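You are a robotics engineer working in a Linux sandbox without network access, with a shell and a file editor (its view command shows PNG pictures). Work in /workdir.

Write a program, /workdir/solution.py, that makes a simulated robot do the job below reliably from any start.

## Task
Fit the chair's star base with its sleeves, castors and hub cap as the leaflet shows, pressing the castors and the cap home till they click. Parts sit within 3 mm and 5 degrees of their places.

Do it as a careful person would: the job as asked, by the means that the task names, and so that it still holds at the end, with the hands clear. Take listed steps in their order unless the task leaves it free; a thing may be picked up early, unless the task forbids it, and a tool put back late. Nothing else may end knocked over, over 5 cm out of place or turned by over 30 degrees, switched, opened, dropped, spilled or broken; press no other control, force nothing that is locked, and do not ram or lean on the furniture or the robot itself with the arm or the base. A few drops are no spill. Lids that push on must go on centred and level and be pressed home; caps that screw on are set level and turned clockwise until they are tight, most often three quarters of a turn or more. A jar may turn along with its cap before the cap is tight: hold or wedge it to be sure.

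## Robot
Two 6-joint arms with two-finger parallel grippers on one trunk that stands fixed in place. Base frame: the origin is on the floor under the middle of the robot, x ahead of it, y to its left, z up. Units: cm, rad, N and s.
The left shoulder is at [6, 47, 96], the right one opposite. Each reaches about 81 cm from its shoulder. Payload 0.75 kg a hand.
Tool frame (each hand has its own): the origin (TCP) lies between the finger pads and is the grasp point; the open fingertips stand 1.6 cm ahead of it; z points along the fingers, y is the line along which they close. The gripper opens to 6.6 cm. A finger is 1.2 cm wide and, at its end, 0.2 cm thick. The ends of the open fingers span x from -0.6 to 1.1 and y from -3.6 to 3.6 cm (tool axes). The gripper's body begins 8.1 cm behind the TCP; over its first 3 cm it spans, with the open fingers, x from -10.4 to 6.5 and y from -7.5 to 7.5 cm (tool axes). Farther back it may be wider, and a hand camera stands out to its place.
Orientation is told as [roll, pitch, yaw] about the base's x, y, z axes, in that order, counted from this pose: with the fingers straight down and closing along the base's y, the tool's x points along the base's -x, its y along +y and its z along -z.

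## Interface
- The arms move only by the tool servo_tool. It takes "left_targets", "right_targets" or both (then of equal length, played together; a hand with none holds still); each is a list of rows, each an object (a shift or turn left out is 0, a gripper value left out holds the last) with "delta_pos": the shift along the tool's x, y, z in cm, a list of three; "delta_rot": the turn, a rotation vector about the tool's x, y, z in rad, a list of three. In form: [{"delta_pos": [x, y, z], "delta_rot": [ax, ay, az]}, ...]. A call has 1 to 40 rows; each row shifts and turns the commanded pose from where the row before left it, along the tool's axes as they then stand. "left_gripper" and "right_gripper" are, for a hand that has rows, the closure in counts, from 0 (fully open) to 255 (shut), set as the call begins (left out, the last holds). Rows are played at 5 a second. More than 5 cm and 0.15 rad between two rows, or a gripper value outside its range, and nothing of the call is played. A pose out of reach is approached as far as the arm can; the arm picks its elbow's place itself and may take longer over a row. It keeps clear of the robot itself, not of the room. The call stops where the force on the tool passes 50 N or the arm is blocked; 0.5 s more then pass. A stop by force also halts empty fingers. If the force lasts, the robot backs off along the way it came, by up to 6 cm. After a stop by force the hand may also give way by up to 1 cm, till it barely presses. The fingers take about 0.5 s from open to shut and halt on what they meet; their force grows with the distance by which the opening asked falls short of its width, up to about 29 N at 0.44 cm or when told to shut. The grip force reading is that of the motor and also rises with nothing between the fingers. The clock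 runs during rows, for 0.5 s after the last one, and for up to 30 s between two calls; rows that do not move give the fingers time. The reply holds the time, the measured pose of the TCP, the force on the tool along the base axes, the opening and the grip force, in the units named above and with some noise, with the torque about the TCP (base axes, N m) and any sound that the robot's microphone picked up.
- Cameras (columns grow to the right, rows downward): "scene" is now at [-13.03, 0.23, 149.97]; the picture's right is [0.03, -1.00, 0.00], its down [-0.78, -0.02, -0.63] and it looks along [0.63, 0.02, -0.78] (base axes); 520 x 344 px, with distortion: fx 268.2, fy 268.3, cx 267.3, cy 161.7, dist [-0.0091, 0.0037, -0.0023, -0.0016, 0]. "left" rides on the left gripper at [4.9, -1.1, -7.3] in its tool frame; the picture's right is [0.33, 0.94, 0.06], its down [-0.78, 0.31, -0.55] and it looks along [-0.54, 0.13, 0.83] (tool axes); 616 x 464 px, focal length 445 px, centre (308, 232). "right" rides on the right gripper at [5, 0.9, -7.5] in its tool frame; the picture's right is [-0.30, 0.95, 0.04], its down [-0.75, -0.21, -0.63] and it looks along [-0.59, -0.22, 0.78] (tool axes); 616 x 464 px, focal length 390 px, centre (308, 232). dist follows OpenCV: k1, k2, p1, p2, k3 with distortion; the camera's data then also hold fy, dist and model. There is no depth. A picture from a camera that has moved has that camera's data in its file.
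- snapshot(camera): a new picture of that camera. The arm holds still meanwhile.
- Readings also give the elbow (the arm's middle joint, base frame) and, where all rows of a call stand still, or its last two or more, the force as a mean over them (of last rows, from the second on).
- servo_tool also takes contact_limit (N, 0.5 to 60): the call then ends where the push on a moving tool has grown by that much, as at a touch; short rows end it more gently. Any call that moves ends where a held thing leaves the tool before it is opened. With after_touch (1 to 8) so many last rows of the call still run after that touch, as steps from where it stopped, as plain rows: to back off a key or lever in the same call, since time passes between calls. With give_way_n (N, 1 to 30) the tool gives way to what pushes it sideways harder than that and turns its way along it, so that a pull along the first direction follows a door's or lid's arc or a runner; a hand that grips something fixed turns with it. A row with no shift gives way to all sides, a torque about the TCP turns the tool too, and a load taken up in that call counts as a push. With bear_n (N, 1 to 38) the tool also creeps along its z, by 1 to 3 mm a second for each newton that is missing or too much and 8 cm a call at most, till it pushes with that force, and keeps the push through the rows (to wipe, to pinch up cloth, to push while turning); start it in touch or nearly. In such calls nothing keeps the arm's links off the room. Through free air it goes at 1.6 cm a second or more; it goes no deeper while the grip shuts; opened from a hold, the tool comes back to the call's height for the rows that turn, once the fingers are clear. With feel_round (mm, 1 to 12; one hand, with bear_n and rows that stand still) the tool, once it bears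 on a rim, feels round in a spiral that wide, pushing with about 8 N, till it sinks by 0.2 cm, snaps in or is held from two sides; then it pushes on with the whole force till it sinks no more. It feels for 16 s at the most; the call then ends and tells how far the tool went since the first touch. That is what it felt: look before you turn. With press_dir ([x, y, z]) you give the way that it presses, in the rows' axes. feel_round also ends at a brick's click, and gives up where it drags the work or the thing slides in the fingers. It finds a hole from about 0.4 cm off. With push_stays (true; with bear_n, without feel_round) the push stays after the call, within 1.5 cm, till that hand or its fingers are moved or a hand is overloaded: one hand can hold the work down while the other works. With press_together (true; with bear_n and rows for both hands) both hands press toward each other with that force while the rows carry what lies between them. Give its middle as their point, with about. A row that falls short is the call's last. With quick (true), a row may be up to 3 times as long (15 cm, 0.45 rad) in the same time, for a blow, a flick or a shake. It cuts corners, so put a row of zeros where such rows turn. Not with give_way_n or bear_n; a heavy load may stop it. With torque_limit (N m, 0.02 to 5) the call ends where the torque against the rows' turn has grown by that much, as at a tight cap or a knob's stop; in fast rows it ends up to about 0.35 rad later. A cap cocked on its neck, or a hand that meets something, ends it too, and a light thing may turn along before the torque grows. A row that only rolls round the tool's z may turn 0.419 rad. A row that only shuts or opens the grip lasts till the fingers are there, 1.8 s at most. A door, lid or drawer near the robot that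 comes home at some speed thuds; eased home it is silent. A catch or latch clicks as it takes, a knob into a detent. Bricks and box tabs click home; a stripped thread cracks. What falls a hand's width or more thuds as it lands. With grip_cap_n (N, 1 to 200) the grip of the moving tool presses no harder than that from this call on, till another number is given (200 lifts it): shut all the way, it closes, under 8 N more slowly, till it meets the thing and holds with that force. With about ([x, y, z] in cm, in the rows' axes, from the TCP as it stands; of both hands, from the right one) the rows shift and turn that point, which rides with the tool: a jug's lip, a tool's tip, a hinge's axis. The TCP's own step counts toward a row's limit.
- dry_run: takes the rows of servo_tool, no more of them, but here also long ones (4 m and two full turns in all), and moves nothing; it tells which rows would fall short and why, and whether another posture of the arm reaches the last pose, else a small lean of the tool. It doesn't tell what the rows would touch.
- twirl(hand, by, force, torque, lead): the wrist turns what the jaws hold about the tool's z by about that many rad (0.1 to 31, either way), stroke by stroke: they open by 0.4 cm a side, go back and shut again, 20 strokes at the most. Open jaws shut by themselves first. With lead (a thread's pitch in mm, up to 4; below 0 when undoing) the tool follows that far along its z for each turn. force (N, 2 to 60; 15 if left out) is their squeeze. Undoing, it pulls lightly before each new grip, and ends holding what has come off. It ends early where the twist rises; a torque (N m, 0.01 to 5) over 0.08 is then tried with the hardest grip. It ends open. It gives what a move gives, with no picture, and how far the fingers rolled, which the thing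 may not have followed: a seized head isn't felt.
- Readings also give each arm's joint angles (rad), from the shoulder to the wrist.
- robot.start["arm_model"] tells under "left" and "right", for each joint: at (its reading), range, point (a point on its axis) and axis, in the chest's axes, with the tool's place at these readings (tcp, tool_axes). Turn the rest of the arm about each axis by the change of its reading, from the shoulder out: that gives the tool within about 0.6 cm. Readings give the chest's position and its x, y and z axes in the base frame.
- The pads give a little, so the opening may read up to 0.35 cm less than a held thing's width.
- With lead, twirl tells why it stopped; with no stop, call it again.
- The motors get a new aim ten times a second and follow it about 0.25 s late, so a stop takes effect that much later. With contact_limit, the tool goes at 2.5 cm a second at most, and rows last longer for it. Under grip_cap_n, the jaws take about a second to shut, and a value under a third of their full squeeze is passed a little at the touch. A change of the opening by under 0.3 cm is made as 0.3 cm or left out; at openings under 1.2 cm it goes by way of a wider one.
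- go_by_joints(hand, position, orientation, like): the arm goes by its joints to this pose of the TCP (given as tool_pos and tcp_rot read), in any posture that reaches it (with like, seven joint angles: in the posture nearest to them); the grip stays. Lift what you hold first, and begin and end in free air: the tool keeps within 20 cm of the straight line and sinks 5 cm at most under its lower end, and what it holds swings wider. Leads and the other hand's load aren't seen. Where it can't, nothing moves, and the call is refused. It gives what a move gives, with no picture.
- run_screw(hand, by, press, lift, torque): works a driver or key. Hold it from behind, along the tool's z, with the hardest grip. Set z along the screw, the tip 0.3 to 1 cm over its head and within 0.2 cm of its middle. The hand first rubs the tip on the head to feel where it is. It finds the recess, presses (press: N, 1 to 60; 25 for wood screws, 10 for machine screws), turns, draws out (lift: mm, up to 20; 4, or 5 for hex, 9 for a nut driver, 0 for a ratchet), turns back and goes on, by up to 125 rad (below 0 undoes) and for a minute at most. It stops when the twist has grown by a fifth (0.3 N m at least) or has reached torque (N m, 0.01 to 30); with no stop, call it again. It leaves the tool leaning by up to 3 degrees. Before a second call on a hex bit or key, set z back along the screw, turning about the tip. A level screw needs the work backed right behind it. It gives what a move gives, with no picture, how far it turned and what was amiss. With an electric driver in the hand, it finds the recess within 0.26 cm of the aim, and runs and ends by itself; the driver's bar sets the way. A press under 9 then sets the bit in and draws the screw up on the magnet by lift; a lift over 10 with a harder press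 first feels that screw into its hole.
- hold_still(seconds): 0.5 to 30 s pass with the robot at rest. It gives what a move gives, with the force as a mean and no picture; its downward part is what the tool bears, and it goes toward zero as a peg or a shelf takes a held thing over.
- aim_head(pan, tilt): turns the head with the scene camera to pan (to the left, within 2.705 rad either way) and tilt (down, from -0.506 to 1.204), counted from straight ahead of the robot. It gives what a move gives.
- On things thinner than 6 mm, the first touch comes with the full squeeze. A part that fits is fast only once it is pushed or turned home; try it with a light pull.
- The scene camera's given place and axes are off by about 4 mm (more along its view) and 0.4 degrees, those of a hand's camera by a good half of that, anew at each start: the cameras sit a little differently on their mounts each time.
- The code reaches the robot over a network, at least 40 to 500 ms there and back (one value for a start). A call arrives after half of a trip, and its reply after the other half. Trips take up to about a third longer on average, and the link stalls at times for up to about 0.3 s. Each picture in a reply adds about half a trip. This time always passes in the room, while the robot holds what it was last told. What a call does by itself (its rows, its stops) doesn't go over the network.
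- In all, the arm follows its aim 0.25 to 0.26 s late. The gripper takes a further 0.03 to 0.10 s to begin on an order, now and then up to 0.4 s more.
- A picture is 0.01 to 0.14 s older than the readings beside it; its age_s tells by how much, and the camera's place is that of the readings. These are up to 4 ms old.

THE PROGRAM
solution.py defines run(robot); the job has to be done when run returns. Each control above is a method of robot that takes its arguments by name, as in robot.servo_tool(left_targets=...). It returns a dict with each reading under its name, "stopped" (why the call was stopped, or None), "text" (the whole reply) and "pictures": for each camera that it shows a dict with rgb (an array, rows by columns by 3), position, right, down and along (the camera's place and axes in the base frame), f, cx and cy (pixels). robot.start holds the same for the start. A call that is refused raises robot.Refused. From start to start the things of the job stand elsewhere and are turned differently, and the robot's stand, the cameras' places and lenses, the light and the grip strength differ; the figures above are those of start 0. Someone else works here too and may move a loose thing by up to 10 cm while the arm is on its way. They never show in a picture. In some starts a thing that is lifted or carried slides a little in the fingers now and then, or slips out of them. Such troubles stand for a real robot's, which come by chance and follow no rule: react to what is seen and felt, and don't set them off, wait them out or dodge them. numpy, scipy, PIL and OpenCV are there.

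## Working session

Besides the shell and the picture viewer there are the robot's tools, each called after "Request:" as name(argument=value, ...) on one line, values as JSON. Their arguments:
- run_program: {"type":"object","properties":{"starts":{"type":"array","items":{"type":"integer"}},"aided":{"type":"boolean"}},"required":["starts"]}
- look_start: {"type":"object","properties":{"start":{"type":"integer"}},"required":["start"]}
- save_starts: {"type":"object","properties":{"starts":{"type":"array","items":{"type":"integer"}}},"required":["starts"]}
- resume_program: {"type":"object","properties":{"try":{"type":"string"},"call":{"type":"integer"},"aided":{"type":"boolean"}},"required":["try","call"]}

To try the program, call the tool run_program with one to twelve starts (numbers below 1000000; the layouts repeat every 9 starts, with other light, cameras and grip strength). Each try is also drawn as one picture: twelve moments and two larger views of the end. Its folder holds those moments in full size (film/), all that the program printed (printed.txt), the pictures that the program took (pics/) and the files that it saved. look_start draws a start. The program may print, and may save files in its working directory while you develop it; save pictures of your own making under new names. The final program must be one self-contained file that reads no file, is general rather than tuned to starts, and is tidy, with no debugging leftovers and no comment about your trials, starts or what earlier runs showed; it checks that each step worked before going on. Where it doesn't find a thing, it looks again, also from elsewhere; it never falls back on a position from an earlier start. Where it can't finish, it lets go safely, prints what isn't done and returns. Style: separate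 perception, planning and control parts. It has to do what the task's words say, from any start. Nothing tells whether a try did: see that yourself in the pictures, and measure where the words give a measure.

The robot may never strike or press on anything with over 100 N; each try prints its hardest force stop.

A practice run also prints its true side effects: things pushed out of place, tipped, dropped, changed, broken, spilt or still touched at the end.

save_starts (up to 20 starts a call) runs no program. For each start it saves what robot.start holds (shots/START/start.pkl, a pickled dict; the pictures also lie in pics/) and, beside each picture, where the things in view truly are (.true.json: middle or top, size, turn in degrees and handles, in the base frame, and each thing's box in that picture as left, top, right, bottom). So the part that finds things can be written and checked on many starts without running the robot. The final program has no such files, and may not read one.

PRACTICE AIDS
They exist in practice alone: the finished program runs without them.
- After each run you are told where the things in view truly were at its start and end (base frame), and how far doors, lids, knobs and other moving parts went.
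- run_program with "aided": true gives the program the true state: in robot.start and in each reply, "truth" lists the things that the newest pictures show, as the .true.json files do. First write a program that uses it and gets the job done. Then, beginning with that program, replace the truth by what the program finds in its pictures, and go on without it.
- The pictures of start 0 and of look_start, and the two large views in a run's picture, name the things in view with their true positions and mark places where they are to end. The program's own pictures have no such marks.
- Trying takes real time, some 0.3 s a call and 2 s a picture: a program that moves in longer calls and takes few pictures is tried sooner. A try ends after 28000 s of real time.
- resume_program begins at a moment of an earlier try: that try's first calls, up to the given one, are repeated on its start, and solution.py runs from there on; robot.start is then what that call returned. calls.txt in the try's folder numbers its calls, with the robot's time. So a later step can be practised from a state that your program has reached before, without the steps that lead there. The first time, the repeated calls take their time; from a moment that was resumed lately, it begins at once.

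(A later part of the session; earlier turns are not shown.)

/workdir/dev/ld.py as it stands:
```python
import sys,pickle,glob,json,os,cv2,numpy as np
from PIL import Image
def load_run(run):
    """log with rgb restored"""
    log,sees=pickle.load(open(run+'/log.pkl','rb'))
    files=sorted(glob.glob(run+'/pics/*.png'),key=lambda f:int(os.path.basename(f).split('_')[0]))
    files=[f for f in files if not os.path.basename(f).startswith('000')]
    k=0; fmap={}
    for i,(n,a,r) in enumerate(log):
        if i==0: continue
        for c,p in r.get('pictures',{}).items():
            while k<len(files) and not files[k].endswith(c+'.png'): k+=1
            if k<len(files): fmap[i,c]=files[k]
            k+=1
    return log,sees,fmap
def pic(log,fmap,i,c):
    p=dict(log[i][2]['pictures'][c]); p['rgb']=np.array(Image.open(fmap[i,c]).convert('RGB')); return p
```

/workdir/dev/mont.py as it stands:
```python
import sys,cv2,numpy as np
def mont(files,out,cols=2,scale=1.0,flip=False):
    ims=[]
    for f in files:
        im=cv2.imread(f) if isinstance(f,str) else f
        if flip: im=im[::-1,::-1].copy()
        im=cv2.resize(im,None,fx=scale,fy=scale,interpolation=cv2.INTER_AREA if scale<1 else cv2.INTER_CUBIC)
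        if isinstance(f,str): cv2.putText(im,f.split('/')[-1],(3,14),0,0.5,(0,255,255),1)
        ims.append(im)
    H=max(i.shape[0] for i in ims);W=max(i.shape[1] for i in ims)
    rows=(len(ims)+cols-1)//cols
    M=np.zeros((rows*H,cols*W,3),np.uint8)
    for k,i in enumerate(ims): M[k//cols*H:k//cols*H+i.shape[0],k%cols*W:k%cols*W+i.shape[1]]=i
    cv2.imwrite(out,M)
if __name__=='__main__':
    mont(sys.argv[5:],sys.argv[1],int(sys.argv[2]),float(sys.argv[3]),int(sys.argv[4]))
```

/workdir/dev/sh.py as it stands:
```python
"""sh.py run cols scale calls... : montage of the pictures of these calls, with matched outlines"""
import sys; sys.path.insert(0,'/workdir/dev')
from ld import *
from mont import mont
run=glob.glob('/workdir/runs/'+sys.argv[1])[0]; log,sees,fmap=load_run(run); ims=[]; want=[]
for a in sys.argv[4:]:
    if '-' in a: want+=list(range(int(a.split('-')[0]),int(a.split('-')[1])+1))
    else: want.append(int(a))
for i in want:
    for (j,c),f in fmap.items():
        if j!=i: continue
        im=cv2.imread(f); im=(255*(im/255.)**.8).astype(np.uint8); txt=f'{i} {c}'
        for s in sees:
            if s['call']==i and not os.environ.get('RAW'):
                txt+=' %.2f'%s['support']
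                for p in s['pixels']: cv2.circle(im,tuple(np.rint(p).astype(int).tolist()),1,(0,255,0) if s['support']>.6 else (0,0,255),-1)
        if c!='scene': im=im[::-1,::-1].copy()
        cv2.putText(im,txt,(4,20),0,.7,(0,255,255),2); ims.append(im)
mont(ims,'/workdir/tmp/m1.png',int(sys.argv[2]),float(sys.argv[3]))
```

Request:
run_program(starts=[99,100,103,104,106], aided=true)

```text
start 99: the program ran to its end; ended at 761 s after 416 calls; force stops 0; side effects: none; picture: runs/017_start99/film.png
truly, at the start (base frame, cm): star base middle [61.0, 17.1, 76.5], turned -92.0 degrees; castor sleeve middle [42.5, 50.1, 76.6], turned -95.0 degrees; castor sleeve middle [47.9, 50.7, 76.6], turned -87.0 degrees; castor sleeve middle [52.4, 50.6, 76.6], turned -90.0 degrees; castor sleeve middle [56.3, 49.7, 76.6], turned -101.0 degrees; twin castor middle [47.6, -25.4, 78.5], turned 2.0 degrees; twin castor middle [48.0, -34.8, 78.5], turned 2.0 degrees; twin castor middle [57.4, -25.0, 78.5], turned 2.0 degrees; twin castor middle [57.7, -34.4, 78.5], turned 2.0 degrees; twin castor middle [67.1, -24.6, 78.5], turned 2.0 degrees; hub cap middle [40.2, 62.0, 75.1], turned 100.0 degrees
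truly, at the end (base frame, cm): star base middle [56.7, 7.8, 76.5], turned -81.0 degrees; castor sleeve middle [80.3, -2.7, 77.4], turned 107.0 degrees; twin castor middle [74.4, 25.2, 80.9], turned 175.0 degrees; twin castor middle [47.5, 28.1, 80.9], turned -116.0 degrees; twin castor middle [56.5, -14.7, 80.9], turned 32.0 degrees; twin castor middle [79.9, -1.2, 80.9], turned 104.0 degrees; twin castor middle [36.1, 5.7, 80.9], turned 60.0 degrees; hub cap middle [59.0, 8.1, 79.4], turned 136.0 degrees
r [ 0.   -0.   -0.03] rot 0.4 push 2.0 F [ 1. -0.  4.] gap 5.5
[398 726s]    see cap hand left ok 0.96 300 step [-0.  0.  0.] [ 0.  -0.  -0.1] at [59.37  8.02 79.3 ] yaw 38.1 local [0.79 0.03 1.8 ] up [-28.88   0.2 ]
[398 726s] HEIGHT 0.16 hub cap tip [ 0.01 -0.02]
[399 727s]    left 1 to [59.2  8.1 81.3] err [ 0.04 -0.02  0.13] rot 0.4  F [-1.  2. -1.] gap 5.5
[401 731s]    left 6 to [59.3  8.1 85.4] err [ 0.03  0.01 -0.14] rot 0.2  F [-0. -0. -3.] gap 6.6
[402 732s]    left 5 to [51.3 12.8 82.2] err [-0.07  0.01 -0.12] rot 0.4  F [ 5. -4. -2.] gap 6.6
[403 732s]    see base table left ok 0.81 268 step [-0.1  -0.05 -0.03] [ 0.  -0.   0.3] at [59.43  8.09 74.07] yaw -170.4 
[403 732s]    see cap base left ok 0.9 204 step [-0.01  0.06  0.05] [1.6 0.8 0. ] at [59.39  8.13 79.19] yaw 38.0 local [ 0.03 -0.04  5.12] up [-1.41  1.01]
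[404 737s]    left 14 to [59.5  8.  83.7] err [-0.06 -0.05  0.17] rot 0.2  F [-8.  5.  0.] gap 1.19
[405 739s]    left 5 to [59.5  8.  82.4] err [-0.15  0.03  0.08] rot 0.6 push 6 F [ 3. -2. 11.] gap 1.21
[406 740s]    left 3 to [59.5  8.  82.4] err [-0.25  0.08  0.07] rot 0.7 push 14 F [ 6. -4. 14.] gap 1.21
[407 742s]    left 3 to [59.5  8.  82.4] err [-0.34  0.15  0.03] rot 1.5 push 22 F [12. -8. 19.] gap 1.21
[408 743s]   !! servo_tool  heard: snap
[408 743s]    left 3 to [59.5  8.  82.4] err [-0.62  0.35 -0.04] rot 2.2 push 30 F [ 16. -12.  29.] gap 1.19
[410 748s]    left 6 to [59.6  7.9 87.4] err [-0.01  0.02 -0.04] rot 0.1  F [-0.  0. -3.] gap 1.19
[411 751s]    left 6 to [51.3 12.8 82.2] err [ 0.06  0.13 -0.03] rot 0.2  F [ 5. -4. -2.] gap 6.6
[412 751s]    see base table left ok 0.72 292 step [ 0.47 -0.46 -0.02] [-0.  -0.  -0.1] at [58.89  8.46 74.07] yaw -170.5 
[412 751s]    see cap base left ok 0.88 214 step [-0.02  0.06 -0.05] [1.7 0.7 0. ] at [58.84  8.5  79.09] yaw 38.0 local [ 0.05 -0.04  5.01] up [-1.41  1.09]
[412 751s] HOME hub cap [ 0.05 -0.04 -0.05] lean 1.8
[413 753s]    left 5 to [51.4 12.9 85.2] err [ 0.09  0.01 -0.03] rot 0.3  F [-1.  0. -3.] gap 6.6
[414 755s]    right 5 to [ 28.  -42.  105.1] err [ 0.05 -0.03  0.01] rot 0.2  F [ 0.  0. -4.] gap 6.49
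[415 760s]    left 18 to [ 28.   42.  102.1] err [-0.11 -0.15 -0.16] rot 0.4  F [ 4. -1.  1.] gap 6.6
[416 761s]    right 4 to [ 28.  -42.  102.1] err [ 0.11 -0.02  0.2 ] rot 0.3  F [0. 0. 3.] gap 6.49
All parts are fitted.
cpu {'sightings': 12, 'see': 28, 'grasp': 8, 'make_sure': 4, 'insert': 16, 'fit': 30, 'turning_hold': 2, 'drag_base': 8, 'turn_base': 17}

start 100: the program ran to its end; ended at 898 s after 428 calls; force stops 0; side effects: none; picture: runs/017_start100/film.png
truly, at the start (base frame, cm): star base middle [53.3, 0.7, 76.1], turned -89.0 degrees; castor sleeve middle [30.2, 37.1, 76.3], turned -73.0 degrees; castor sleeve middle [38.7, 36.6, 76.3], turned -106.0 degrees; castor sleeve middle [42.5, 36.0, 76.3], turned -102.0 degrees; castor sleeve middle [46.5, 36.5, 76.3], turned -82.0 degrees; castor sleeve middle [53.0, 35.9, 76.3], turned -72.0 degrees; twin castor middle [35.0, -36.2, 78.2], turned 0.0 degrees; twin castor middle [35.1, -45.9, 78.2], turned 0.0 degrees; twin castor middle [45.0, -36.2, 78.2], turned 0.0 degrees; twin castor middle [45.1, -45.8, 78.2], turned 0.0 degrees; twin castor middle [55.1, -36.1, 78.2], turned 0.0 degrees; hub cap middle [38.4, 51.4, 74.6], turned 106.0 degrees
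truly, at the end (base frame, cm): star base middle [48.9, 0.0, 76.1], turned -92.0 degrees; castor sleeve middle [70.5, -15.4, 77.1], turned 107.0 degrees; twin castor middle [70.2, 13.6, 80.6], turned 176.0 degrees; twin castor middle [43.9, 22.3, 80.6], turned -119.0 degrees; twin castor middle [43.9, -22.3, 80.6], turned 33.0 degrees; twin castor middle [70.1, -13.9, 80.6], turned 104.0 degrees; twin castor middle [27.3, 2.4, 80.6], turned 67.0 degrees; hub cap middle [51.3, -0.1, 79.1], turned -60.0 degrees
4] err [-0.18  0.17 -0.54] rot 0.4  F [ 1. -1.  1.] gap 5.67
[410 860s]    left 2 to [50.9  0.3 82.4] err [-0.18  0.13 -0.37] rot 0.5  F [-3.  3. -1.] gap 5.67
[411 862s]    left 4 to [50.9  0.3 81.2] err [-0.01  0.06 -0.1 ] rot 0.1 push 2.0 F [-1.  1.  3.] gap 5.67
[412 862s]    see cap hand left ok 0.86 299 step [-0.01 -0.    0.  ] [-0.2 -0.  -0.3] at [51.08  0.17 79.01] yaw -166.5 local [0.7  0.04 2.06] up [-27.25  -0.37]
[412 862s] HEIGHT 0.12 hub cap tip [-0.02  0.08]
[413 864s]    left 1 to [50.9  0.3 81.2] err [ 0.04  0.05 -0.1 ] rot 0.3  F [ 4. -4.  2.] gap 5.67
[415 868s]    left 6 to [50.9  0.4 85.1] err [-0.18  0.24 -0.2 ] rot 0.3  F [ 0. -0. -3.] gap 6.6
[416 870s]    left 4 to [44.8  5.  84.4] err [-0.27  0.05 -0.54] rot 0.7  F [ 5. -5. -2.] gap 6.6
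[417 870s]    see base table left ok 0.73 284 step [-0.09 -0.04  0.03] [-0.  -0.1 -0.2] at [51.21  0.12 73.66] yaw 177.5 
[417 870s]    see cap base left ok 0.88 207 step [ 0.03 -0.05  0.07] [-1.3 -0.9  0. ] at [51.17  0.16 78.96] yaw -166.6 local [ 0.04 -0.04  5.3 ] up [-1.2   0.97]
[418 875s]    left 13 to [51.3  0.  83.5] err [-0.16  0.09 -0.12] rot 0.2  F [-7.  6.  0.] gap 1.3
[419 877s]    left 4 to [51.3  0.  82.2] err [-0.14  0.14  0.1 ] rot 0.7 push 6 F [-8.  7. 10.] gap 1.3
[420 879s]   !! servo_tool  heard: snap
[420 879s]    left 3 to [51.3  0.  82.2] err [-0.31  0.33 -0.01] rot 1.4 push 14 F [ 0. -2. 13.] gap 1.3
[422 883s]    left 6 to [51.2 -0.  86.3] err [ 0.01  0.07 -0.07] rot 0.3  F [ 0. -0. -3.] gap 1.3
[423 886s]    left 5 to [44.9  5.  84.4] err [-0.02  0.32 -0.19] rot 0.6  F [ 5. -5. -2.] gap 6.58
[424 886s]    see base table left ok 0.75 285 step [ 0.03 -0.01  0.01] [-0.  -0.1 -0. ] at [51.2   0.12 73.66] yaw 177.4 
[424 886s]    see cap base left ok 0.9 211 step [ 0.05 -0.03  0.04] [ 0.1  0.1 -0. ] at [51.15  0.14 78.93] yaw -166.7 local [ 0.05 -0.01  5.27] up [ 0.14 -0.06]
[424 886s] HOME hub cap [ 0.05 -0.01  0.04] lean 0.2
[425 889s]    left 5 to [44.9  5.3 87.2] err [ 0.02  0.02 -0.19] rot 0.4  F [ 0.  0. -3.] gap 6.58
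[426 891s]    right 5 to [ 28.  -42.1 104.9] err [0.02 0.06 0.24] rot 0.3  F [ 1. -1. -3.] gap 6.6
[427 896s]    left 17 to [ 28.   42.  101.7] err [0.11 0.07 0.22] rot 0.4  F [ 4. -1.  1.] gap 6.58
[428 898s]    right 4 to [ 28.  -42.  101.7] err [-0.13  0.15  0.45] rot 0.3  F [ 1. -0.  2.] gap 6.6
All parts are fitted.
cpu {'sightings': 13, 'see': 27, 'grasp': 7, 'make_sure': 4, 'insert': 16, 'fit': 28, 'turning_hold': 2, 'drag_base': 8, 'turn_base': 16}

start 103: the program ran to its end; ended at 895 s after 452 calls; force stops 0; side effects: none; picture: runs/017_start103/film.png
truly, at the start (base frame, cm): star base middle [51.3, -3.2, 76.1], turned -85.0 degrees; castor sleeve middle [34.9, 35.9, 76.3], turned -103.0 degrees; castor sleeve middle [39.6, 35.8, 76.3], turned -104.0 degrees; castor sleeve middle [45.1, 35.3, 76.3], turned -106.0 degrees; castor sleeve middle [53.0, 33.7, 76.3], turned -89.0 degrees; castor sleeve middle [58.5, 32.6, 76.3], turned -92.0 degrees; twin castor middle [32.3, -39.9, 78.1], turned -5.0 degrees; twin castor middle [31.6, -49.1, 78.1], turned -5.0 degrees; twin castor middle [41.8, -40.7, 78.1], turned -5.0 degrees; twin castor middle [41.1, -49.9, 78.1], turned -5.0 degrees; twin castor middle [51.4, -41.6, 78.1], turned -5.0 degrees; hub cap middle [52.5, 39.3, 74.7], turned 68.0 degrees
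truly, at the end (base frame, cm): star base middle [47.3, 0.4, 76.1], turned -93.0 degrees; castor sleeve middle [26.2, 1.6, 77.0], turned -34.0 degrees; castor sleeve middle [41.0, -21.6, 77.0], turned -1.0 degrees; twin castor middle [67.7, 13.1, 80.4], turned 177.0 degrees; twin castor middle [42.8, 21.6, 80.4], turned -118.0 degrees; twin castor middle [42.3, -20.8, 80.4], turned 34.0 degrees; twin castor middle [67.3, -13.1, 80.4], turned 105.0 degrees; twin castor middle [34.7, -12.8, 75.9], turned 160.0 degrees; hub cap middle [52.5, 39.3, 74.7], turned 68.0 degrees
05 -0.24] [-0.1  0.   6.7] at [34.62 40.29 76.68] yaw -105.0 
[443 870s]    left 8 to [48.7 57.  97.6] err [-0.01 -0.01  0.05] rot 0.4  F [-5. -1. -1.] gap 6.56
[444 870s]    see castor table left NO 0.36 225 step [-0.14  0.55 -0.1 ] [ 0.4  0.  -5. ] at [58.55 71.15 76.68] yaw -90.0 
[444 870s]    see castor table left NO 0.48 120 step [ 0.   -0.09 -0.05] [ 0.   0.  -2.8] at [63.29 67.54 76.68] yaw 90.0 
[445 876s]    right 8 to [ 35.4 -38.2  94.8] err [-0.01 -0.01  0.06] rot 0.2  F [5. 2. 0.] gap 6.4
[446 876s]    see castor table right NO 0.32 228 step [-0.02  0.12  0.04] [ 0.5 -0.  -2.3] at [ 25.35 -47.36  76.68] yaw 90.0 
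[446 876s]    see castor table right NO 0.2 206 step [ 0.37  0.37 -0.09] [ 0.7  0.  -9. ] at [ 29.98 -48.32  76.68] yaw 75.0 
[446 876s]    see castor table right NO 0.24 180 step [-0.55 -0.07 -0.26] [ 0.5  0.  -5.4] at [ 45.3  -54.39  76.68] yaw 0.0 
[446 876s]    see castor table right NO 0.29 262 step [-0.11 -0.03  0.45] [ 0.5  0.1 -5. ] at [ 39.1  -36.87  76.68] yaw -90.0 
[447 882s]    right 8 to [ 50.9 -38.5  94.8] err [-0.03 -0.19  0.17] rot 0.3  F [-7. -1. -2.] gap 6.4
[448 882s]    see castor table right NO 0.23 265 step [-0.27  2.06  0.6 ] [0.2 0.1 4.9] at [ 53.64 -38.2   76.68] yaw -105.0 
[448 882s]    see castor table right NO 0.31 227 step [ 0.23 -0.16 -0.29] [-0.4 -0.   1.6] at [ 54.61 -46.19  76.68] yaw 75.0 
[448 882s]    see castor table right NO 0.23 211 step [-0.11 -0.29  0.11] [-0.7 -0.   4.5] at [ 54.1  -50.7   76.68] yaw 75.0 
[448 882s]    see castor table right NO 0.43 214 step [ 0.12 -0.27  0.28] [  1.1  -0.  -10.9] at [ 50.09 -44.2   76.68] yaw 90.0 
[448 882s]    see castor table right NO 0.49 171 step [-0.96  0.37  0.81] [ 0.5  0.  -7.3] at [ 50.26 -48.57  76.68] yaw 90.0 
[448 882s]    see castor table right NO 0.23 232 step [-0.3  -0.37  0.42] [-0.2  0.   0.9] at [ 45.49 -54.33  76.68] yaw 180.0 
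Stopped: no loose castor can be found.
[449 887s]    left 5 to [ 48.7  56.9 100.7] err [-0.03 -0.06 -0.07] rot 0.1  F [ 0.  0. -3.] gap 6.56
[450 889s]    right 5 to [ 50.9 -38.7  98. ] err [ 0.11 -0.07 -0.03] rot 0.1  F [-1.  0. -4.] gap 6.4
[451 892s]    left 11 to [ 28.   42.  101.8] err [ 0.25 -0.11 -0.03] rot 0.3  F [ 4. -1.  1.] gap 6.56
[452 895s]    right 10 to [ 28.  -42.  101.8] err [ 0.25 -0.3   0.17] rot 0.5  F [5. 1. 1.] gap 6.4
Not done: castor of leg 1, hub cap
cpu {'sightings': 76, 'see': 39, 'grasp': 6, 'make_sure': 3, 'insert': 12, 'fit': 22, 'turning_hold': 2, 'drag_base': 8, 'turn_base': 17}

start 104: the program ran to its end; ended at 971 s after 458 calls; force stops 0; side effects: none; picture: runs/017_start104/film.png
truly, at the start (base frame, cm): star base middle [49.3, -4.1, 76.2], turned -96.0 degrees; castor sleeve middle [33.0, 33.6, 76.4], turned -101.0 degrees; castor sleeve middle [40.2, 33.1, 76.4], turned -85.0 degrees; castor sleeve middle [45.8, 37.0, 76.4], turned -86.0 degrees; castor sleeve middle [52.8, 34.6, 76.4], turned -74.0 degrees; castor sleeve middle [58.1, 33.3, 76.4], turned -81.0 degrees; twin castor middle [34.4, -38.9, 78.3], turned -2.0 degrees; twin castor middle [34.0, -48.4, 78.3], turned -2.0 degrees; twin castor middle [44.3, -39.3, 78.3], turned -2.0 degrees; twin castor middle [43.9, -48.9, 78.3], turned -2.0 degrees; twin castor middle [54.2, -39.7, 78.3], turned -2.0 degrees
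truly, at the end (base frame, cm): star base middle [45.6, -0.9, 76.2], turned -92.0 degrees; castor sleeve middle [39.5, -23.8, 77.2], turned 34.0 degrees; castor sleeve middle [67.0, -16.1, 77.2], turned 105.0 degrees; twin castor middle [66.6, 12.5, 80.7], turned 178.0 degrees; twin castor middle [40.7, 21.1, 80.7], turned -115.0 degrees; twin castor middle [40.7, -23.0, 80.7], turned 34.0 degrees; twin castor middle [66.6, -14.6, 80.7], turned 106.0 degrees; twin castor middle [25.1, 0.2, 80.7], turned 7.0 degrees; hub cap middle [58.0, 47.2, 74.8], turned 109.0 degrees
ot 0.3 push 2.0 F [-4.  5. 11.] gap 5.59
[441 930s]    see cap hand left ok 0.9 301 step [-0.   -0.01  0.  ] [-0. -0. -0.] at [48.21 -0.88 79.47] yaw -47.1 local [0.18 0.05 1.41] up [-22.18   0.11]
[441 930s] HEIGHT 0.60 hub cap tip [-0.02 -0.12]
[442 933s]    left 6 to [47.9 -0.5 84.5] err [ 0.14 -0.46  0.55] rot 1.1  F [ 6. -8. -2.] gap 5.59
[443 933s]    see base table left ok 0.92 301 step [-0.    0.02  0.01] [-0.  0. -0.] at [48.21 -0.78 73.7 ] yaw 178.3 
[443 933s]    see cap hand left ok 0.95 298 step [ 0.    0.01 -0.  ] [ 0.1 -0.   0.1] at [48.37 -1.27 83.65] yaw -46.8 local [0.18 0.05 1.41] up [-22.17   0.03]
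[444 935s]    left 1 to [47.9 -0.5 84.5] err [-0.01 -0.14  0.13] rot 0.3  F [ 6. -7. -2.] gap 5.59
[445 937s]    left 3 to [47.9 -0.5 82.8] err [-0.13  0.   -0.06] rot 0.2  F [ 1. -2.  2.] gap 5.59
[446 937s]    see cap hand left ok 0.91 298 step [-0. -0. -0.] [-0.1 -0.   0. ] at [48.07 -0.78 81.39] yaw -47.1 local [0.18 0.05 1.41] up [-22.14   0.1 ]
[446 937s]    see base table left ok 0.75 301 step [-0.03 -0.03  0.01] [0. 0. 0.] at [48.22 -0.77 73.71] yaw 178.3 
[447 940s]    left 4 to [47.9 -0.5 81.6] err [-0.07 -0.07  0.24] rot 0.2  F [ 1. -2.  2.] gap 5.59
[448 943s]    left 6 to [47.9 -0.5 80.4] err [-0.01 -0.07  0.4 ] rot 0.4 push 2.0 F [-0. -1. 14.] gap 5.59
[449 943s]    see cap hand left ok 0.93 298 step [-0. -0. -0.] [ 0.  0. -0.] at [48.2  -0.85 79.43] yaw -46.8 local [0.18 0.05 1.41] up [-22.17   0.1 ]
[449 943s] HEIGHT 0.56 hub cap tip [-0.02 -0.09]
[450 946s]    left 6 to [47.9 -0.5 84.5] err [-0.21  0.05 -0.06] rot 0.2  F [-0.  0. -3.] gap 5.59
Stopped: the cap does not enter its seat.
[451 948s]    left 5 to [47.7 -0.5 87.5] err [-0.19  0.09 -0.2 ] rot 0.3  F [-0.  0. -3.] gap 5.59
[452 954s]    left 24 to [57.5 47.5 80.1] err [-0.31 -0.12  0.08] rot 0.2  F [ 1. -0.  2.] gap 5.59
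[453 958s]    left 13 to [57.5 47.5 76.3] err [-0.15  0.01 -0.18] rot 0.5  F [-5.  0.  3.] gap 5.59
[455 962s]    left 5 to [57.5 47.5 79.2] err [0.03 0.11 0.04] rot 0.5  F [ 4.  0. -3.] gap 6.59
[456 964s]    right 5 to [ 28.1 -41.7 104.7] err [0.04 0.05 0.05] rot 0.5  F [ 1.  1. -3.] gap 6.56
[457 969s]    left 17 to [ 28.   42.  101.7] err [-0.29 -0.05 -0.29] rot 0.5  F [ 4. -1.  1.] gap 6.59
[458 971s]    right 4 to [ 28.  -42.  101.7] err [ 0.27 -0.05  0.11] rot 0.4  F [-0.  1.  2.] gap 6.56
Not done: hub cap
cpu {'sightings': 16, 'see': 29, 'grasp': 7, 'make_sure': 3, 'insert': 13, 'fit': 32, 'turning_hold': 2, 'drag_base': 8, 'turn_base': 16}

start 106: the program ran to its end; ended at 797 s after 418 calls; force stops 0; side effects: none; picture: runs/017_start106/film.png
truly, at the start (base frame, cm): star base middle [59.3, 11.0, 76.1], turned -91.0 degrees; castor sleeve middle [44.6, 43.8, 76.3], turned -110.0 degrees; castor sleeve middle [49.7, 44.3, 76.3], turned -89.0 degrees; castor sleeve middle [56.0, 44.0, 76.3], turned -88.0 degrees; castor sleeve middle [64.2, 44.7, 76.3], turned -91.0 degrees; castor sleeve middle [69.0, 45.0, 76.3], turned -113.0 degrees; twin castor middle [45.1, -29.0, 78.2], turned -3.0 degrees; twin castor middle [44.6, -38.4, 78.2], turned -3.0 degrees; twin castor middle [54.8, -29.6, 78.2], turned -3.0 degrees; twin castor middle [54.3, -38.9, 78.2], turned -3.0 degrees; twin castor middle [64.6, -30.1, 78.2], turned -3.0 degrees; hub cap middle [68.3, 52.0, 74.7], turned 136.0 degrees
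truly, at the end (base frame, cm): star base middle [55.2, 7.5, 76.1], turned -80.0 degrees; castor sleeve middle [79.1, -2.5, 77.1], turned 104.0 degrees; twin castor middle [72.5, 25.3, 80.5], turned 177.0 degrees; twin castor middle [45.4, 27.6, 80.5], turned -115.0 degrees; twin castor middle [55.6, -15.0, 80.5], turned 33.0 degrees; twin castor middle [78.7, -1.0, 80.5], turned 104.0 degrees; twin castor middle [34.7, 4.8, 80.5], turned 59.0 degrees; hub cap middle [57.5, 7.9, 79.0], turned 145.0 degrees
2 81.9] err [-0.07  0.05 -0.04] rot 0.3  F [0. 0. 2.] gap 5.54
[400 763s]    left 5 to [58.   8.2 80.8] err [-0.12  0.07  0.03] rot 0.3 push 2.0 F [-2.  2.  5.] gap 5.54
[401 763s]    see cap hand left ok 0.93 300 step [0.   0.01 0.  ] [-0.   0.  -0.3] at [58.    8.2  78.85] yaw 7.2 local [0.7  0.03 1.77] up [-26.06  -0.02]
[401 763s] HEIGHT 0.19 hub cap tip [-0.12  0.1 ]
[402 765s]    left 1 to [58.   8.2 80.8] err [-0.08  0.01  0.05] rot 0.3  F [-8.  6.  2.] gap 5.54
[404 768s]    left 6 to [57.9  8.1 84.9] err [-0.04 -0.09 -0.03] rot 0.3  F [ 0. -1. -3.] gap 6.6
[405 770s]    left 4 to [51.3 11.8 84.4] err [-0.05  0.03  0.09] rot 0.2  F [ 6. -5. -2.] gap 6.6
[406 770s]    see base table left ok 0.87 288 step [ 0.06 -0.17 -0.06] [-0.1 -0.1  0. ] at [58.09  8.2  73.57] yaw -169.1 
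[406 770s]    see cap base left ok 0.91 232 step [-0.05 -0.03  0.17] [-0.1 -0.3 -0. ] at [58.04  8.17 78.82] yaw 7.0 local [0.05 0.03 5.25] up [ 0.28 -0.1 ]
[407 774s]    left 12 to [58.2  8.1 83.3] err [-0.1  -0.03 -0.05] rot 0.3  F [-9.  6.  1.] gap 1.17
[408 776s]    left 5 to [58.2  8.1 81.9] err [-0.11  0.05  0.23] rot 0.3 push 6 F [ 1. -0. 15.] gap 1.17
[409 778s]    left 3 to [58.2  8.1 81.9] err [-0.24  0.14  0.23] rot 0.9 push 14 F [ 1. -0. 14.] gap 1.17
[410 779s]   !! servo_tool  heard: snap
[410 779s]    left 3 to [58.2  8.1 81.9] err [-0.27  0.23  0.15] rot 1.2 push 22 F [ 9. -5. 23.] gap 1.17
[412 784s]    left 6 to [58.2  8.1 86.2] err [-0.11  0.05 -0.14] rot 0.3  F [-0.  1. -3.] gap 1.17
[413 786s]    left 4 to [51.3 11.9 84.4] err [-0.1  -0.02 -0.07] rot 0.3  F [ 6. -5. -2.] gap 6.6
[414 786s]    see base table left ok 0.86 292 step [ 0.12 -0.08 -0.01] [-0.  -0.1 -0. ] at [57.98  8.25 73.57] yaw -169.2 
[414 786s]    see cap base left ok 0.89 232 step [-0.04 -0.    0.04] [-0.1 -0.2  0. ] at [57.95  8.24 78.69] yaw 6.9 local [0.03 0.   5.12] up [ 0.14 -0.07]
[414 786s] HOME hub cap [0.03 0.   0.04] lean 0.2
[415 788s]    left 5 to [51.2 11.9 87.3] err [-0.11 -0.04 -0.04] rot 0.3  F [-1.  0. -3.] gap 6.6
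[416 790s]    right 5 to [ 28.2 -42.2 104.5] err [ 0.14 -0.13  0.07] rot 0.4  F [ 0.  0. -3.] gap 6.49
[417 795s]    left 16 to [ 28.   42.  101.6] err [ 0.   -0.16  0.08] rot 0.3  F [ 5. -1.  1.] gap 6.6
[418 797s]    right 4 to [ 28.  -42.  101.6] err [ 0.21 -0.09  0.12] rot 0.2  F [ 1. -0.  2.] gap 6.49
All parts are fitted.
cpu {'sightings': 12, 'see': 29, 'grasp': 7, 'make_sure': 4, 'insert': 16, 'fit': 29, 'turning_hold': 2, 'drag_base': 8, 'turn_base': 16}
```

```bash
cd /workdir && for s in 99 100 103 104 106; do echo == $s; grep -E "MISS|trying|Stopped|HEIGHT|HOME" runs/017_start$s/printed.txt | cut -c1-110; done | head -190
```

```text
== 99
[50 100s] HEIGHT 0.87 sleeve of leg 5 tip [-0.15 -0.03]
[55 107s] HOME sleeve of leg 5 [0.03 0.02 0.03] lean 0.9
[72 143s] MISS [0.44 0.86] 2.7
[90 176s] HEIGHT 0.95 sleeve of leg 1 tip [ 0.02 -0.06]
[95 183s] HOME sleeve of leg 1 [ 0.    0.02 -0.03] lean 1.1
[112 220s] MISS [0.22 0.56] 2.0
[130 252s] HEIGHT 1.01 sleeve of leg 2 tip [-0.03  0.  ]
[135 259s] HOME sleeve of leg 2 [0.02 0.02 0.01] lean 1.1
[152 295s] MISS [0.42 0.63] 2.3
[170 328s] HEIGHT 0.99 sleeve of leg 3 tip [0.02 0.01]
[175 336s] HOME sleeve of leg 3 [-0.    0.02 -0.03] lean 1.2
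sleeve of leg 4: the part is not where it was; trying again
[197 374s] HEIGHT 1.09 sleeve of leg 4 tip [0.06 0.02]
[202 382s] HOME sleeve of leg 4 [-0.01  0.01 -0.03] lean 0.9
[220 411s] HEIGHT 0.96 castor of leg 5 tip [-0.21 -0.05]
[226 419s] HOME castor of leg 5 [-0.08 -0.04  0.11] lean 0.9
[243 455s] MISS [ 0.53 -0.11] -1.4
[262 486s] HEIGHT 1.00 castor of leg 4 tip [-0.16 -0.12]
[268 495s] HOME castor of leg 4 [-0.06  0.06  0.08] lean 0.6
[285 532s] MISS [ 0.51 -0.11] -1.3
[304 563s] HEIGHT 1.11 castor of leg 3 tip [-0.17 -0.13]
[312 575s] HOME castor of leg 3 [0.03 0.08 0.09] lean 0.5
[329 612s] MISS [ 0.78 -0.26] -1.7
[348 643s] HEIGHT 0.90 castor of leg 2 tip [-0.3  -0.11]
[354 652s] HOME castor of leg 2 [ 0.08 -0.02  0.08] lean 0.5
[371 678s] HEIGHT 0.88 castor of leg 1 tip [-0.15 -0.2 ]
[378 689s] HOME castor of leg 1 [0.1  0.07 0.11] lean 1.3
[398 726s] HEIGHT 0.16 hub cap tip [ 0.01 -0.02]
[412 751s] HOME hub cap [ 0.05 -0.04 -0.05] lean 1.8
== 100
[54 119s] HEIGHT 0.86 sleeve of leg 5 tip [ 0.04 -0.01]
[59 128s] HOME sleeve of leg 5 [ 0.01 -0.02  0.02] lean 1.3
[76 168s] MISS [1.03 1.  ] 3.3
[94 205s] HEIGHT 1.05 sleeve of leg 1 tip [ 0.   -0.03]
[99 214s] HOME sleeve of leg 1 [0.   0.   0.01] lean 1.4
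[116 254s] MISS [1.1  1.04] 3.8
[134 291s] HEIGHT 1.08 sleeve of leg 2 tip [-0.04 -0.01]
[139 300s] HOME sleeve of leg 2 [ 0.01  0.01 -0.02] lean 1.2
[156 340s] MISS [1.06 1.1 ] 4.1
[176 380s] HEIGHT 0.97 sleeve of leg 3 tip [-0.03  0.03]
[181 389s] HOME sleeve of leg 3 [-0.01  0.01  0.04] lean 1.1
[199 422s] HEIGHT 1.12 sleeve of leg 4 tip [0.04 0.01]
[204 432s] HOME sleeve of leg 4 [-0.03 -0.01 -0.03] lean 0.7
[222 467s] HEIGHT 1.18 castor of leg 5 tip [-0.18 -0.1 ]
[230 482s] HOME castor of leg 5 [-0.06 -0.06  0.08] lean 0.9
[247 522s] MISS [ 0.37 -0.18] -1.4
[267 562s] HEIGHT 1.02 castor of leg 4 tip [-0.19 -0.11]
[276 578s] HOME castor of leg 4 [-0.05  0.02  0.05] lean 0.7
[293 619s] MISS [ 0.51 -0.13] -1.2
[311 656s] HEIGHT 1.23 castor of leg 3 tip [-0.2 -0.1]
[320 673s] HOME castor of leg 3 [-0.01  0.08  0.08] lean 0.8
[337 713s] MISS [ 0.29 -0.39] -2.4
[355 749s] HEIGHT 1.34 castor of leg 2 tip [-0.21 -0.1 ]
[364 766s] HOME castor of leg 2 [0.05 0.02 0.03] lean 0.8
[383 801s] HEIGHT 1.33 castor of leg 1 tip [-0.12 -0.14]
[392 818s] HOME castor of leg 1 [0.03 0.04 0.06] lean 0.8
[412 862s] HEIGHT 0.12 hub cap tip [-0.02  0.08]
[424 886s] HOME hub cap [ 0.05 -0.01  0.04] lean 0.2
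== 103
[48 93s] HEIGHT 0.97 sleeve of leg 5 tip [0.02 0.03]
[53 101s] HOME sleeve of leg 5 [ 0.   -0.02  0.01] lean 0.8
[70 138s] MISS [1.19 1.28] 4.1
[88 169s] HEIGHT 0.96 sleeve of leg 1 tip [0.03 0.02]
[93 177s] HOME sleeve of leg 1 [ 0.01  0.   -0.02] lean 0.8
[110 214s] MISS [1.14 1.5 ] 4.9
[128 244s] HEIGHT 0.98 sleeve of leg 2 tip [0.06 0.01]
[133 252s] HOME sleeve of leg 2 [ 0.02 -0.01 -0.03] lean 0.9
[150 289s] MISS [1.29 1.86] 5.7
[168 320s] HEIGHT 0.99 sleeve of leg 3 tip [ 0.09 -0.01]
[173 328s] HOME sleeve of leg 3 [ 0.01  0.03 -0.02] lean 0.9
[192 359s] HEIGHT 0.84 sleeve of leg 4 tip [0.03 0.06]
[197 367s] HOME sleeve of leg 4 [ 0.03 -0.   -0.  ] lean 0.9
[217 400s] HEIGHT 1.19 castor of leg 5 tip [-0.19 -0.17]
[227 416s] HOME castor of leg 5 [ 0.   -0.02  0.02] lean 0.7
[244 453s] MISS [0.25 0.07] -1.0
[262 486s] HEIGHT 1.05 castor of leg 4 tip [-0.16 -0.22]
[272 502s] HOME castor of leg 4 [-0.03  0.03  0.04] lean 0.3
[289 538s] MISS [ 0.06 -0.11] -1.1
[309 573s] HEIGHT 1.04 castor of leg 3 tip [-0.2  -0.18]
[319 589s] HOME castor of leg 3 [-0.02 -0.01 -0.01] lean 0.5
[336 625s] MISS [ 0.21 -0.26] -1.6
[356 660s] HEIGHT 1.00 castor of leg 2 tip [-0.18 -0.13]
[366 677s] HOME castor of leg 2 [-0.02 -0.   -0.01] lean 0.4
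[383 705s] HEIGHT 0.75 castor of leg 1 tip [-0.14 -0.53]
castor of leg 1: the part is not in its seat; trying again
Stopped: no loose castor can be found.
== 104
[48 110s] HEIGHT 1.16 sleeve of leg 5 tip [-0.04 -0.01]
[53 118s] HOME sleeve of leg 5 [ 0.   -0.01  0.01] lean 1.2
[70 160s] MISS [1.02 0.71] 2.9
[89 198s] HEIGHT 1.17 sleeve of leg 1 tip [-0.06  0.03]
[94 207s] HOME sleeve of leg 1 [ 0.04  0.02 -0.03] lean 0.9
[111 249s] MISS [1.21 1.2 ] 4.2
[129 286s] HEIGHT 1.11 sleeve of leg 2 tip [-0.08  0.05]
[134 295s] HOME sleeve of leg 2 [-0.    0.   -0.03] lean 0.9
[151 336s] MISS [0.7  0.26] 2.2
[169 374s] HEIGHT 1.02 sleeve of leg 3 tip [-0.04  0.02]
[174 382s] HOME sleeve of leg 3 [-0.01 -0.   -0.02] lean 0.8
[191 416s] HEIGHT 0.90 sleeve of leg 4 tip [-0.06  0.2 ]
[196 426s] HOME sleeve of leg 4 [ 0.   -0.   -0.08] lean 0.3
[214 463s] HEIGHT 1.21 castor of leg 5 tip [-0.15 -0.13]
[220 474s] HOME castor of leg 5 [-0.05 -0.04  0.05] lean 0.7
[237 515s] MISS [ 0.13 -0.26] -1.7
[256 555s] HEIGHT 1.10 castor of leg 4 tip [-0.21 -0.16]
[262 565s] HOME castor of leg 4 [-0.07  0.03  0.07] lean 0.7
[279 607s] MISS [ 0.42 -0.64] -2.1
[300 649s] HEIGHT 1.12 castor of leg 3 tip [-0.2  -0.11]
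[307 662s] HOME castor of leg 3 [-0.    0.1   0.08] lean 0.9
[324 703s] MISS [ 0.45 -0.43] -1.9
castor of leg 2: the part slipped out of the fingers; trying again
castor of leg 2: the part is not where it was; trying again
[363 786s] HEIGHT 1.11 castor of leg 2 tip [-0.3  -0.09]
[369 797s] HOME castor of leg 2 [0.07 0.02 0.06] lean 1.3
[387 833s] HEIGHT 1.05 castor of leg 1 tip [-0.17 -0.09]
[393 844s] HOME castor of leg 1 [ 0.08 -0.03  0.1 ] lean 0.5
[414 887s] HEIGHT 0.58 hub cap tip [ 0.05 -0.15]
[424 903s] HEIGHT 0.59 hub cap tip [-0.09 -0.03]
[433 917s] HEIGHT 0.59 hub cap tip [-0.03 -0.12]
[441 930s] HEIGHT 0.60 hub cap tip [-0.02 -0.12]
[449 943s] HEIGHT 0.56 hub cap tip [-0.02 -0.09]
Stopped: the cap does not enter its seat.
== 106
[50 104s] HEIGHT 0.90 sleeve of leg 5 tip [-0.17  0.03]
[55 111s] HOME sleeve of leg 5 [ 0.01 -0.    0.03] lean 0.7
[72 148s] MISS [0.42 0.68] 2.4
[90 181s] HEIGHT 1.04 sleeve of leg 1 tip [-0.02  0.02]
[95 188s] HOME sleeve of leg 1 [-0.    0.03  0.03] lean 1.2
[112 226s] MISS [0.52 0.58] 2.3
[130 259s] HEIGHT 1.00 sleeve of leg 2 tip [-0.03 -0.01]
[135 267s] HOME sleeve of leg 2 [0.01 0.03 0.01] lean 1.1
[152 304s] MISS [0.42 0.48] 1.9
[170 338s] HEIGHT 0.95 sleeve of leg 3 tip [-0.02  0.01]
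[175 346s] HOME sleeve of leg 3 [ 0.   -0.04 -0.  ] lean 1.2
[195 379s] HEIGHT 0.78 sleeve of leg 4 tip [0.01 0.1 ]
[200 386s] HOME sleeve of leg 4 [-0.   -0.02 -0.01] lean 1.2
[219 419s] HEIGHT 0.79 castor of leg 5 tip [-0.23 -0.1 ]
[228 434s] HOME castor of leg 5 [-0.03 -0.02  0.03] lean 1.2
[245 472s] MISS [ 0.42 -0.18] -1.3
[263 504s] HEIGHT 1.00 castor of leg 4 tip [-0.2 -0.1]
[271 518s] HOME castor of leg 4 [-0.03  0.04  0.05] lean 1.1
[288 555s] MISS [ 0.35 -0.05] -0.9
[306 588s] HEIGHT 0.77 castor of leg 3 tip [-0.4  -0.21]
[313 600s] HOME castor of leg 3 [0.01 0.03 0.04] lean 1.2
[330 637s] MISS [ 0.45 -0.03] -1.0
[348 670s] HEIGHT 0.91 castor of leg 2 tip [-0.17 -0.08]
[354 681s] HOME castor of leg 2 [0.01 0.01 0.03] lean 1.4
[372 710s] HEIGHT 0.77 castor of leg 1 tip [-0.11 -0.25]
[381 726s] HOME castor of leg 1 [0.07 0.03 0.08] lean 1.4
[401 763s] HEIGHT 0.19 hub cap tip [-0.12  0.1 ]
[414 786s] HOME hub cap [0.03 0.   0.04] lean 0.2
```

```bash
cd /workdir && grep -n "GRASP castor" runs/017_start103/printed.txt | tail -1; awk '/GRASP castor of leg 1/{p=1} p{print; n++} n>32{exit}' runs/017_start103/printed.txt | cut -c1-200
```

```text
452:[366 677s] GRASP castor of leg 1 [ 52.18 -41.52  79.48] tilt 17 yaw -4 seat yaw 67
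[366 677s] GRASP castor of leg 1 [ 52.18 -41.52  79.48] tilt 17 yaw -4 seat yaw 67
[367 680s]    right 10 to [ 44.3 -39.2  86.4] err [ 0.03 -0.15  0.15] rot 0.1  F [1. 1. 2.] gap 6.4
[368 680s]    see castor table right ok 0.85 241 step [0.27 0.   0.47] [-0.2  0.  -1. ] at [ 53.53 -41.61  76.61] yaw 175.3 
[369 684s]    right 13 to [ 52.6 -41.6  84.2] err [ 0.03 -0.09 -0.16] rot 0.1  F [-6. -0.  0.] gap 6.4
[370 684s]    see castor table right ok 0.85 316 step [-0.08 -0.01  0.2 ] [ 0.2  0.2 -0.6] at [ 53.56 -41.61  76.72] yaw 174.7 
[371 687s]    right 5 to [ 52.6 -41.5  81. ] err [ 0.13 -0.14  0.03] rot 0.1  F [1. 0. 2.] gap 6.4
[372 687s]    see castor table right ok 0.77 296 step [-0.1   0.01 -0.03] [0.  0.  0.1] at [ 53.65 -41.63  76.7 ] yaw 174.8 
[374 691s]    right 6 to [ 52.7 -41.7  85. ] err [-0.01 -0.07 -0.08] rot 0.6  F [-1.  0. -4.] gap 4.38
[375 691s]    see castor hand right ok 0.75 301 step [ 0.31  0.01 -0.12] [-0.5 -4.7 -0.9] at [ 53.35 -41.82  80.44] yaw 174.1 local [ 1.   -0.    4.46] up [-21.73  -0.42]
[376 697s]    right 23 to [27.8 -6.1 89.5] err [-0.14 -0.13  0.  ] rot 0.4  F [0. 1. 1.] gap 4.38
[377 697s]    see base table right ok 0.92 266 step [ 0.06  0.06 -0.2 ] [ 0.3 -0.1  0.1] at [50.13  0.31 73.75] yaw 176.7 
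[377 697s]    see castor hand right ok 0.78 301 step [-0.03  0.01 -0.01] [ 0.1  0.2 -0.1] at [28.02 -5.45 85.14] yaw -113.5 local [ 0.99 -0.01  4.48] up [-21.51  -0.34]
[378 699s]    right 5 to [26.4  1.  89. ] err [-0.11 -0.25 -0.15] rot 0.3  F [-2. -6. -1.] gap 4.38
[379 701s]    right 3 to [26.4  1.  87.3] err [-0.04 -0.08 -0.14] rot 0.2  F [0. 2. 1.] gap 4.38
[380 701s]    see castor hand right ok 0.74 301 step [-0.02  0.    0.02] [0.  0.5 0. ] at [26.73  1.59 82.73] yaw -113.7 local [ 0.96 -0.01  4.46] up [-21.06  -0.31]
[380 701s]    see base table right ok 0.89 279 step [ 0.04  0.05 -0.01] [ 0.  -0.   0.1] at [50.12  0.31 73.75] yaw 176.8 
[381 703s]    right 4 to [26.4  1.  86.1] err [0.03 0.02 0.13] rot 0.4  F [1. 2. 1.] gap 4.38
[382 705s]    right 7 to [26.4  1.  84.5] err [-0.07 -0.38 -0.51] rot 0.9 push 2.0 F [1. 1. 1.] gap 4.38
[383 705s]    see castor hand right ok 0.77 301 step [ 0.02  0.01 -0.01] [ 0.  -0.3 -0. ] at [26.63  1.15 79.52] yaw -114.2 local [ 0.98 -0.02  4.47] up [-21.38  -0.28]
[383 705s] HEIGHT 0.75 castor of leg 1 tip [-0.14 -0.53]
[384 707s]    right 3 to [26.4  1.  83.3] err [-0.24 -0.82 -1.06] rot 2.1 push 6 F [1. 2. 1.] gap 4.38
[387 713s]    right 6 to [26.2  0.5 86.4] err [-0.12 -0.06  0.11] rot 0.3  F [-0. -1. -4.] gap 6.4
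[388 715s]    right 5 to [21.3 -6.3 88.2] err [-0.03 -0.01 -0.01] rot 0.1  F [ 2.  5. -1.] gap 6.4
[389 715s]    see base table right ok 0.94 228 step [ 0.06  0.1  -0.12] [ 0.2 -0.  -0. ] at [50.08  0.3  73.75] yaw 176.7 
[389 715s]    see castor base right NO 0.21 305 step [-0.04 -0.27  0.47] [ 0.4  0.1 12.7] at [26.72  1.66 78.77] yaw -114.1 local [23.4  -0.    5.02] up [0. 0.]
[390 718s]    right 8 to [ 25.2 -10.5  94.1] err [-0.11 -0.14  0.02] rot 0.2  F [-3. -5. -1.] gap 6.4
[391 718s]    see base table right ok 0.91 149 step [ 0.04 -0.09  0.02] [-0.   0.   0.1] at [50.05  0.35 73.75] yaw 176.8 
[391 718s]    see castor base right NO 0.29 234 step [0.1  0.08 0.03] [ 1.3  0.3 -5.5] at [26.69  1.67 78.78] yaw -114.0 local [23.4  -0.    5.02] up [0. 0.]
[392 722s]    right 13 to [15.7 -2.7 94.1] err [-0.07 -0.19  0.05] rot 0.1  F [-1. -6. -2.] gap 6.4
[393 722s]    see base table right ok 0.95 309 step [ 0.21  0.12 -0.15] [ 0.2 -0.1 -0. ] at [49.9   0.34 73.75] yaw 176.7 
[393 722s]    see castor base right NO 0.29 227 step [-0.28 -0.11 -0.24] [-0.5  0.1 -6.4] at [26.54  1.68 78.77] yaw -114.0 local [23.4  -0.    5.02] up [0. 0.]
[394 724s]    right 5 to [15.6 -2.9 97.2] err [-0.07 -0.21  0.05] rot 0.1  F [-0. -0. -4.] gap 6.4
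[395 727s]    right 8 to [ 16.5 -10.8  94.8] err [-0.05 -0.03 -0.04] rot 0.3  F [1. 6. 0.] gap 6.4
```

```bash
cd /workdir && python3 dev/sh.py '017_start103' 2 1.0 380 383 389 391; grep -n -B1 -A3 -E "^\[38[4-7] " runs/017_start103/printed.txt | head; sed -n 380,392p runs/017_start103/calls.txt | cut -c1-250
```

```text
471-[383 705s] HEIGHT 0.75 castor of leg 1 tip [-0.14 -0.53]
472:[384 707s]    right 3 to [26.4  1.  83.3] err [-0.24 -0.82 -1.06] rot 2.1 push 6 F [1. 2. 1.] gap 4.38
473:[387 713s]    right 6 to [26.2  0.5 86.4] err [-0.12 -0.06  0.11] rot 0.3  F [-0. -1. -4.] gap 6.4
474-[388 715s]    right 5 to [21.3 -6.3 88.2] err [-0.03 -0.01 -0.01] rot 0.1  F [ 2.  5. -1.] gap 6.4
475-[389 715s]    see base table right ok 0.94 228 step [ 0.06  0.1  -0.12] [ 0.2 -0.  -0. ] at [50.08  0.3  73.75] yaw 176.7 
476-[389 715s]    see castor base right NO 0.21 305 step [-0.04 -0.27  0.47] [ 0.4  0.1 12.7] at [26.72  1.66 78.77] yaw -114.1 local [23.4  -0.    5.02] up [0. 0.]
380 700.9 s snapshot
381 703.0 s servo_tool
382 705.4 s servo_tool
383 705.5 s snapshot
384 707.4 s servo_tool
385 708.9 s servo_tool
386 710.4 s servo_tool
387 712.6 s servo_tool
388 714.6 s servo_tool
389 714.9 s snapshot
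390 717.9 s servo_tool
391 717.9 s snapshot
392 721.9 s servo_tool
```

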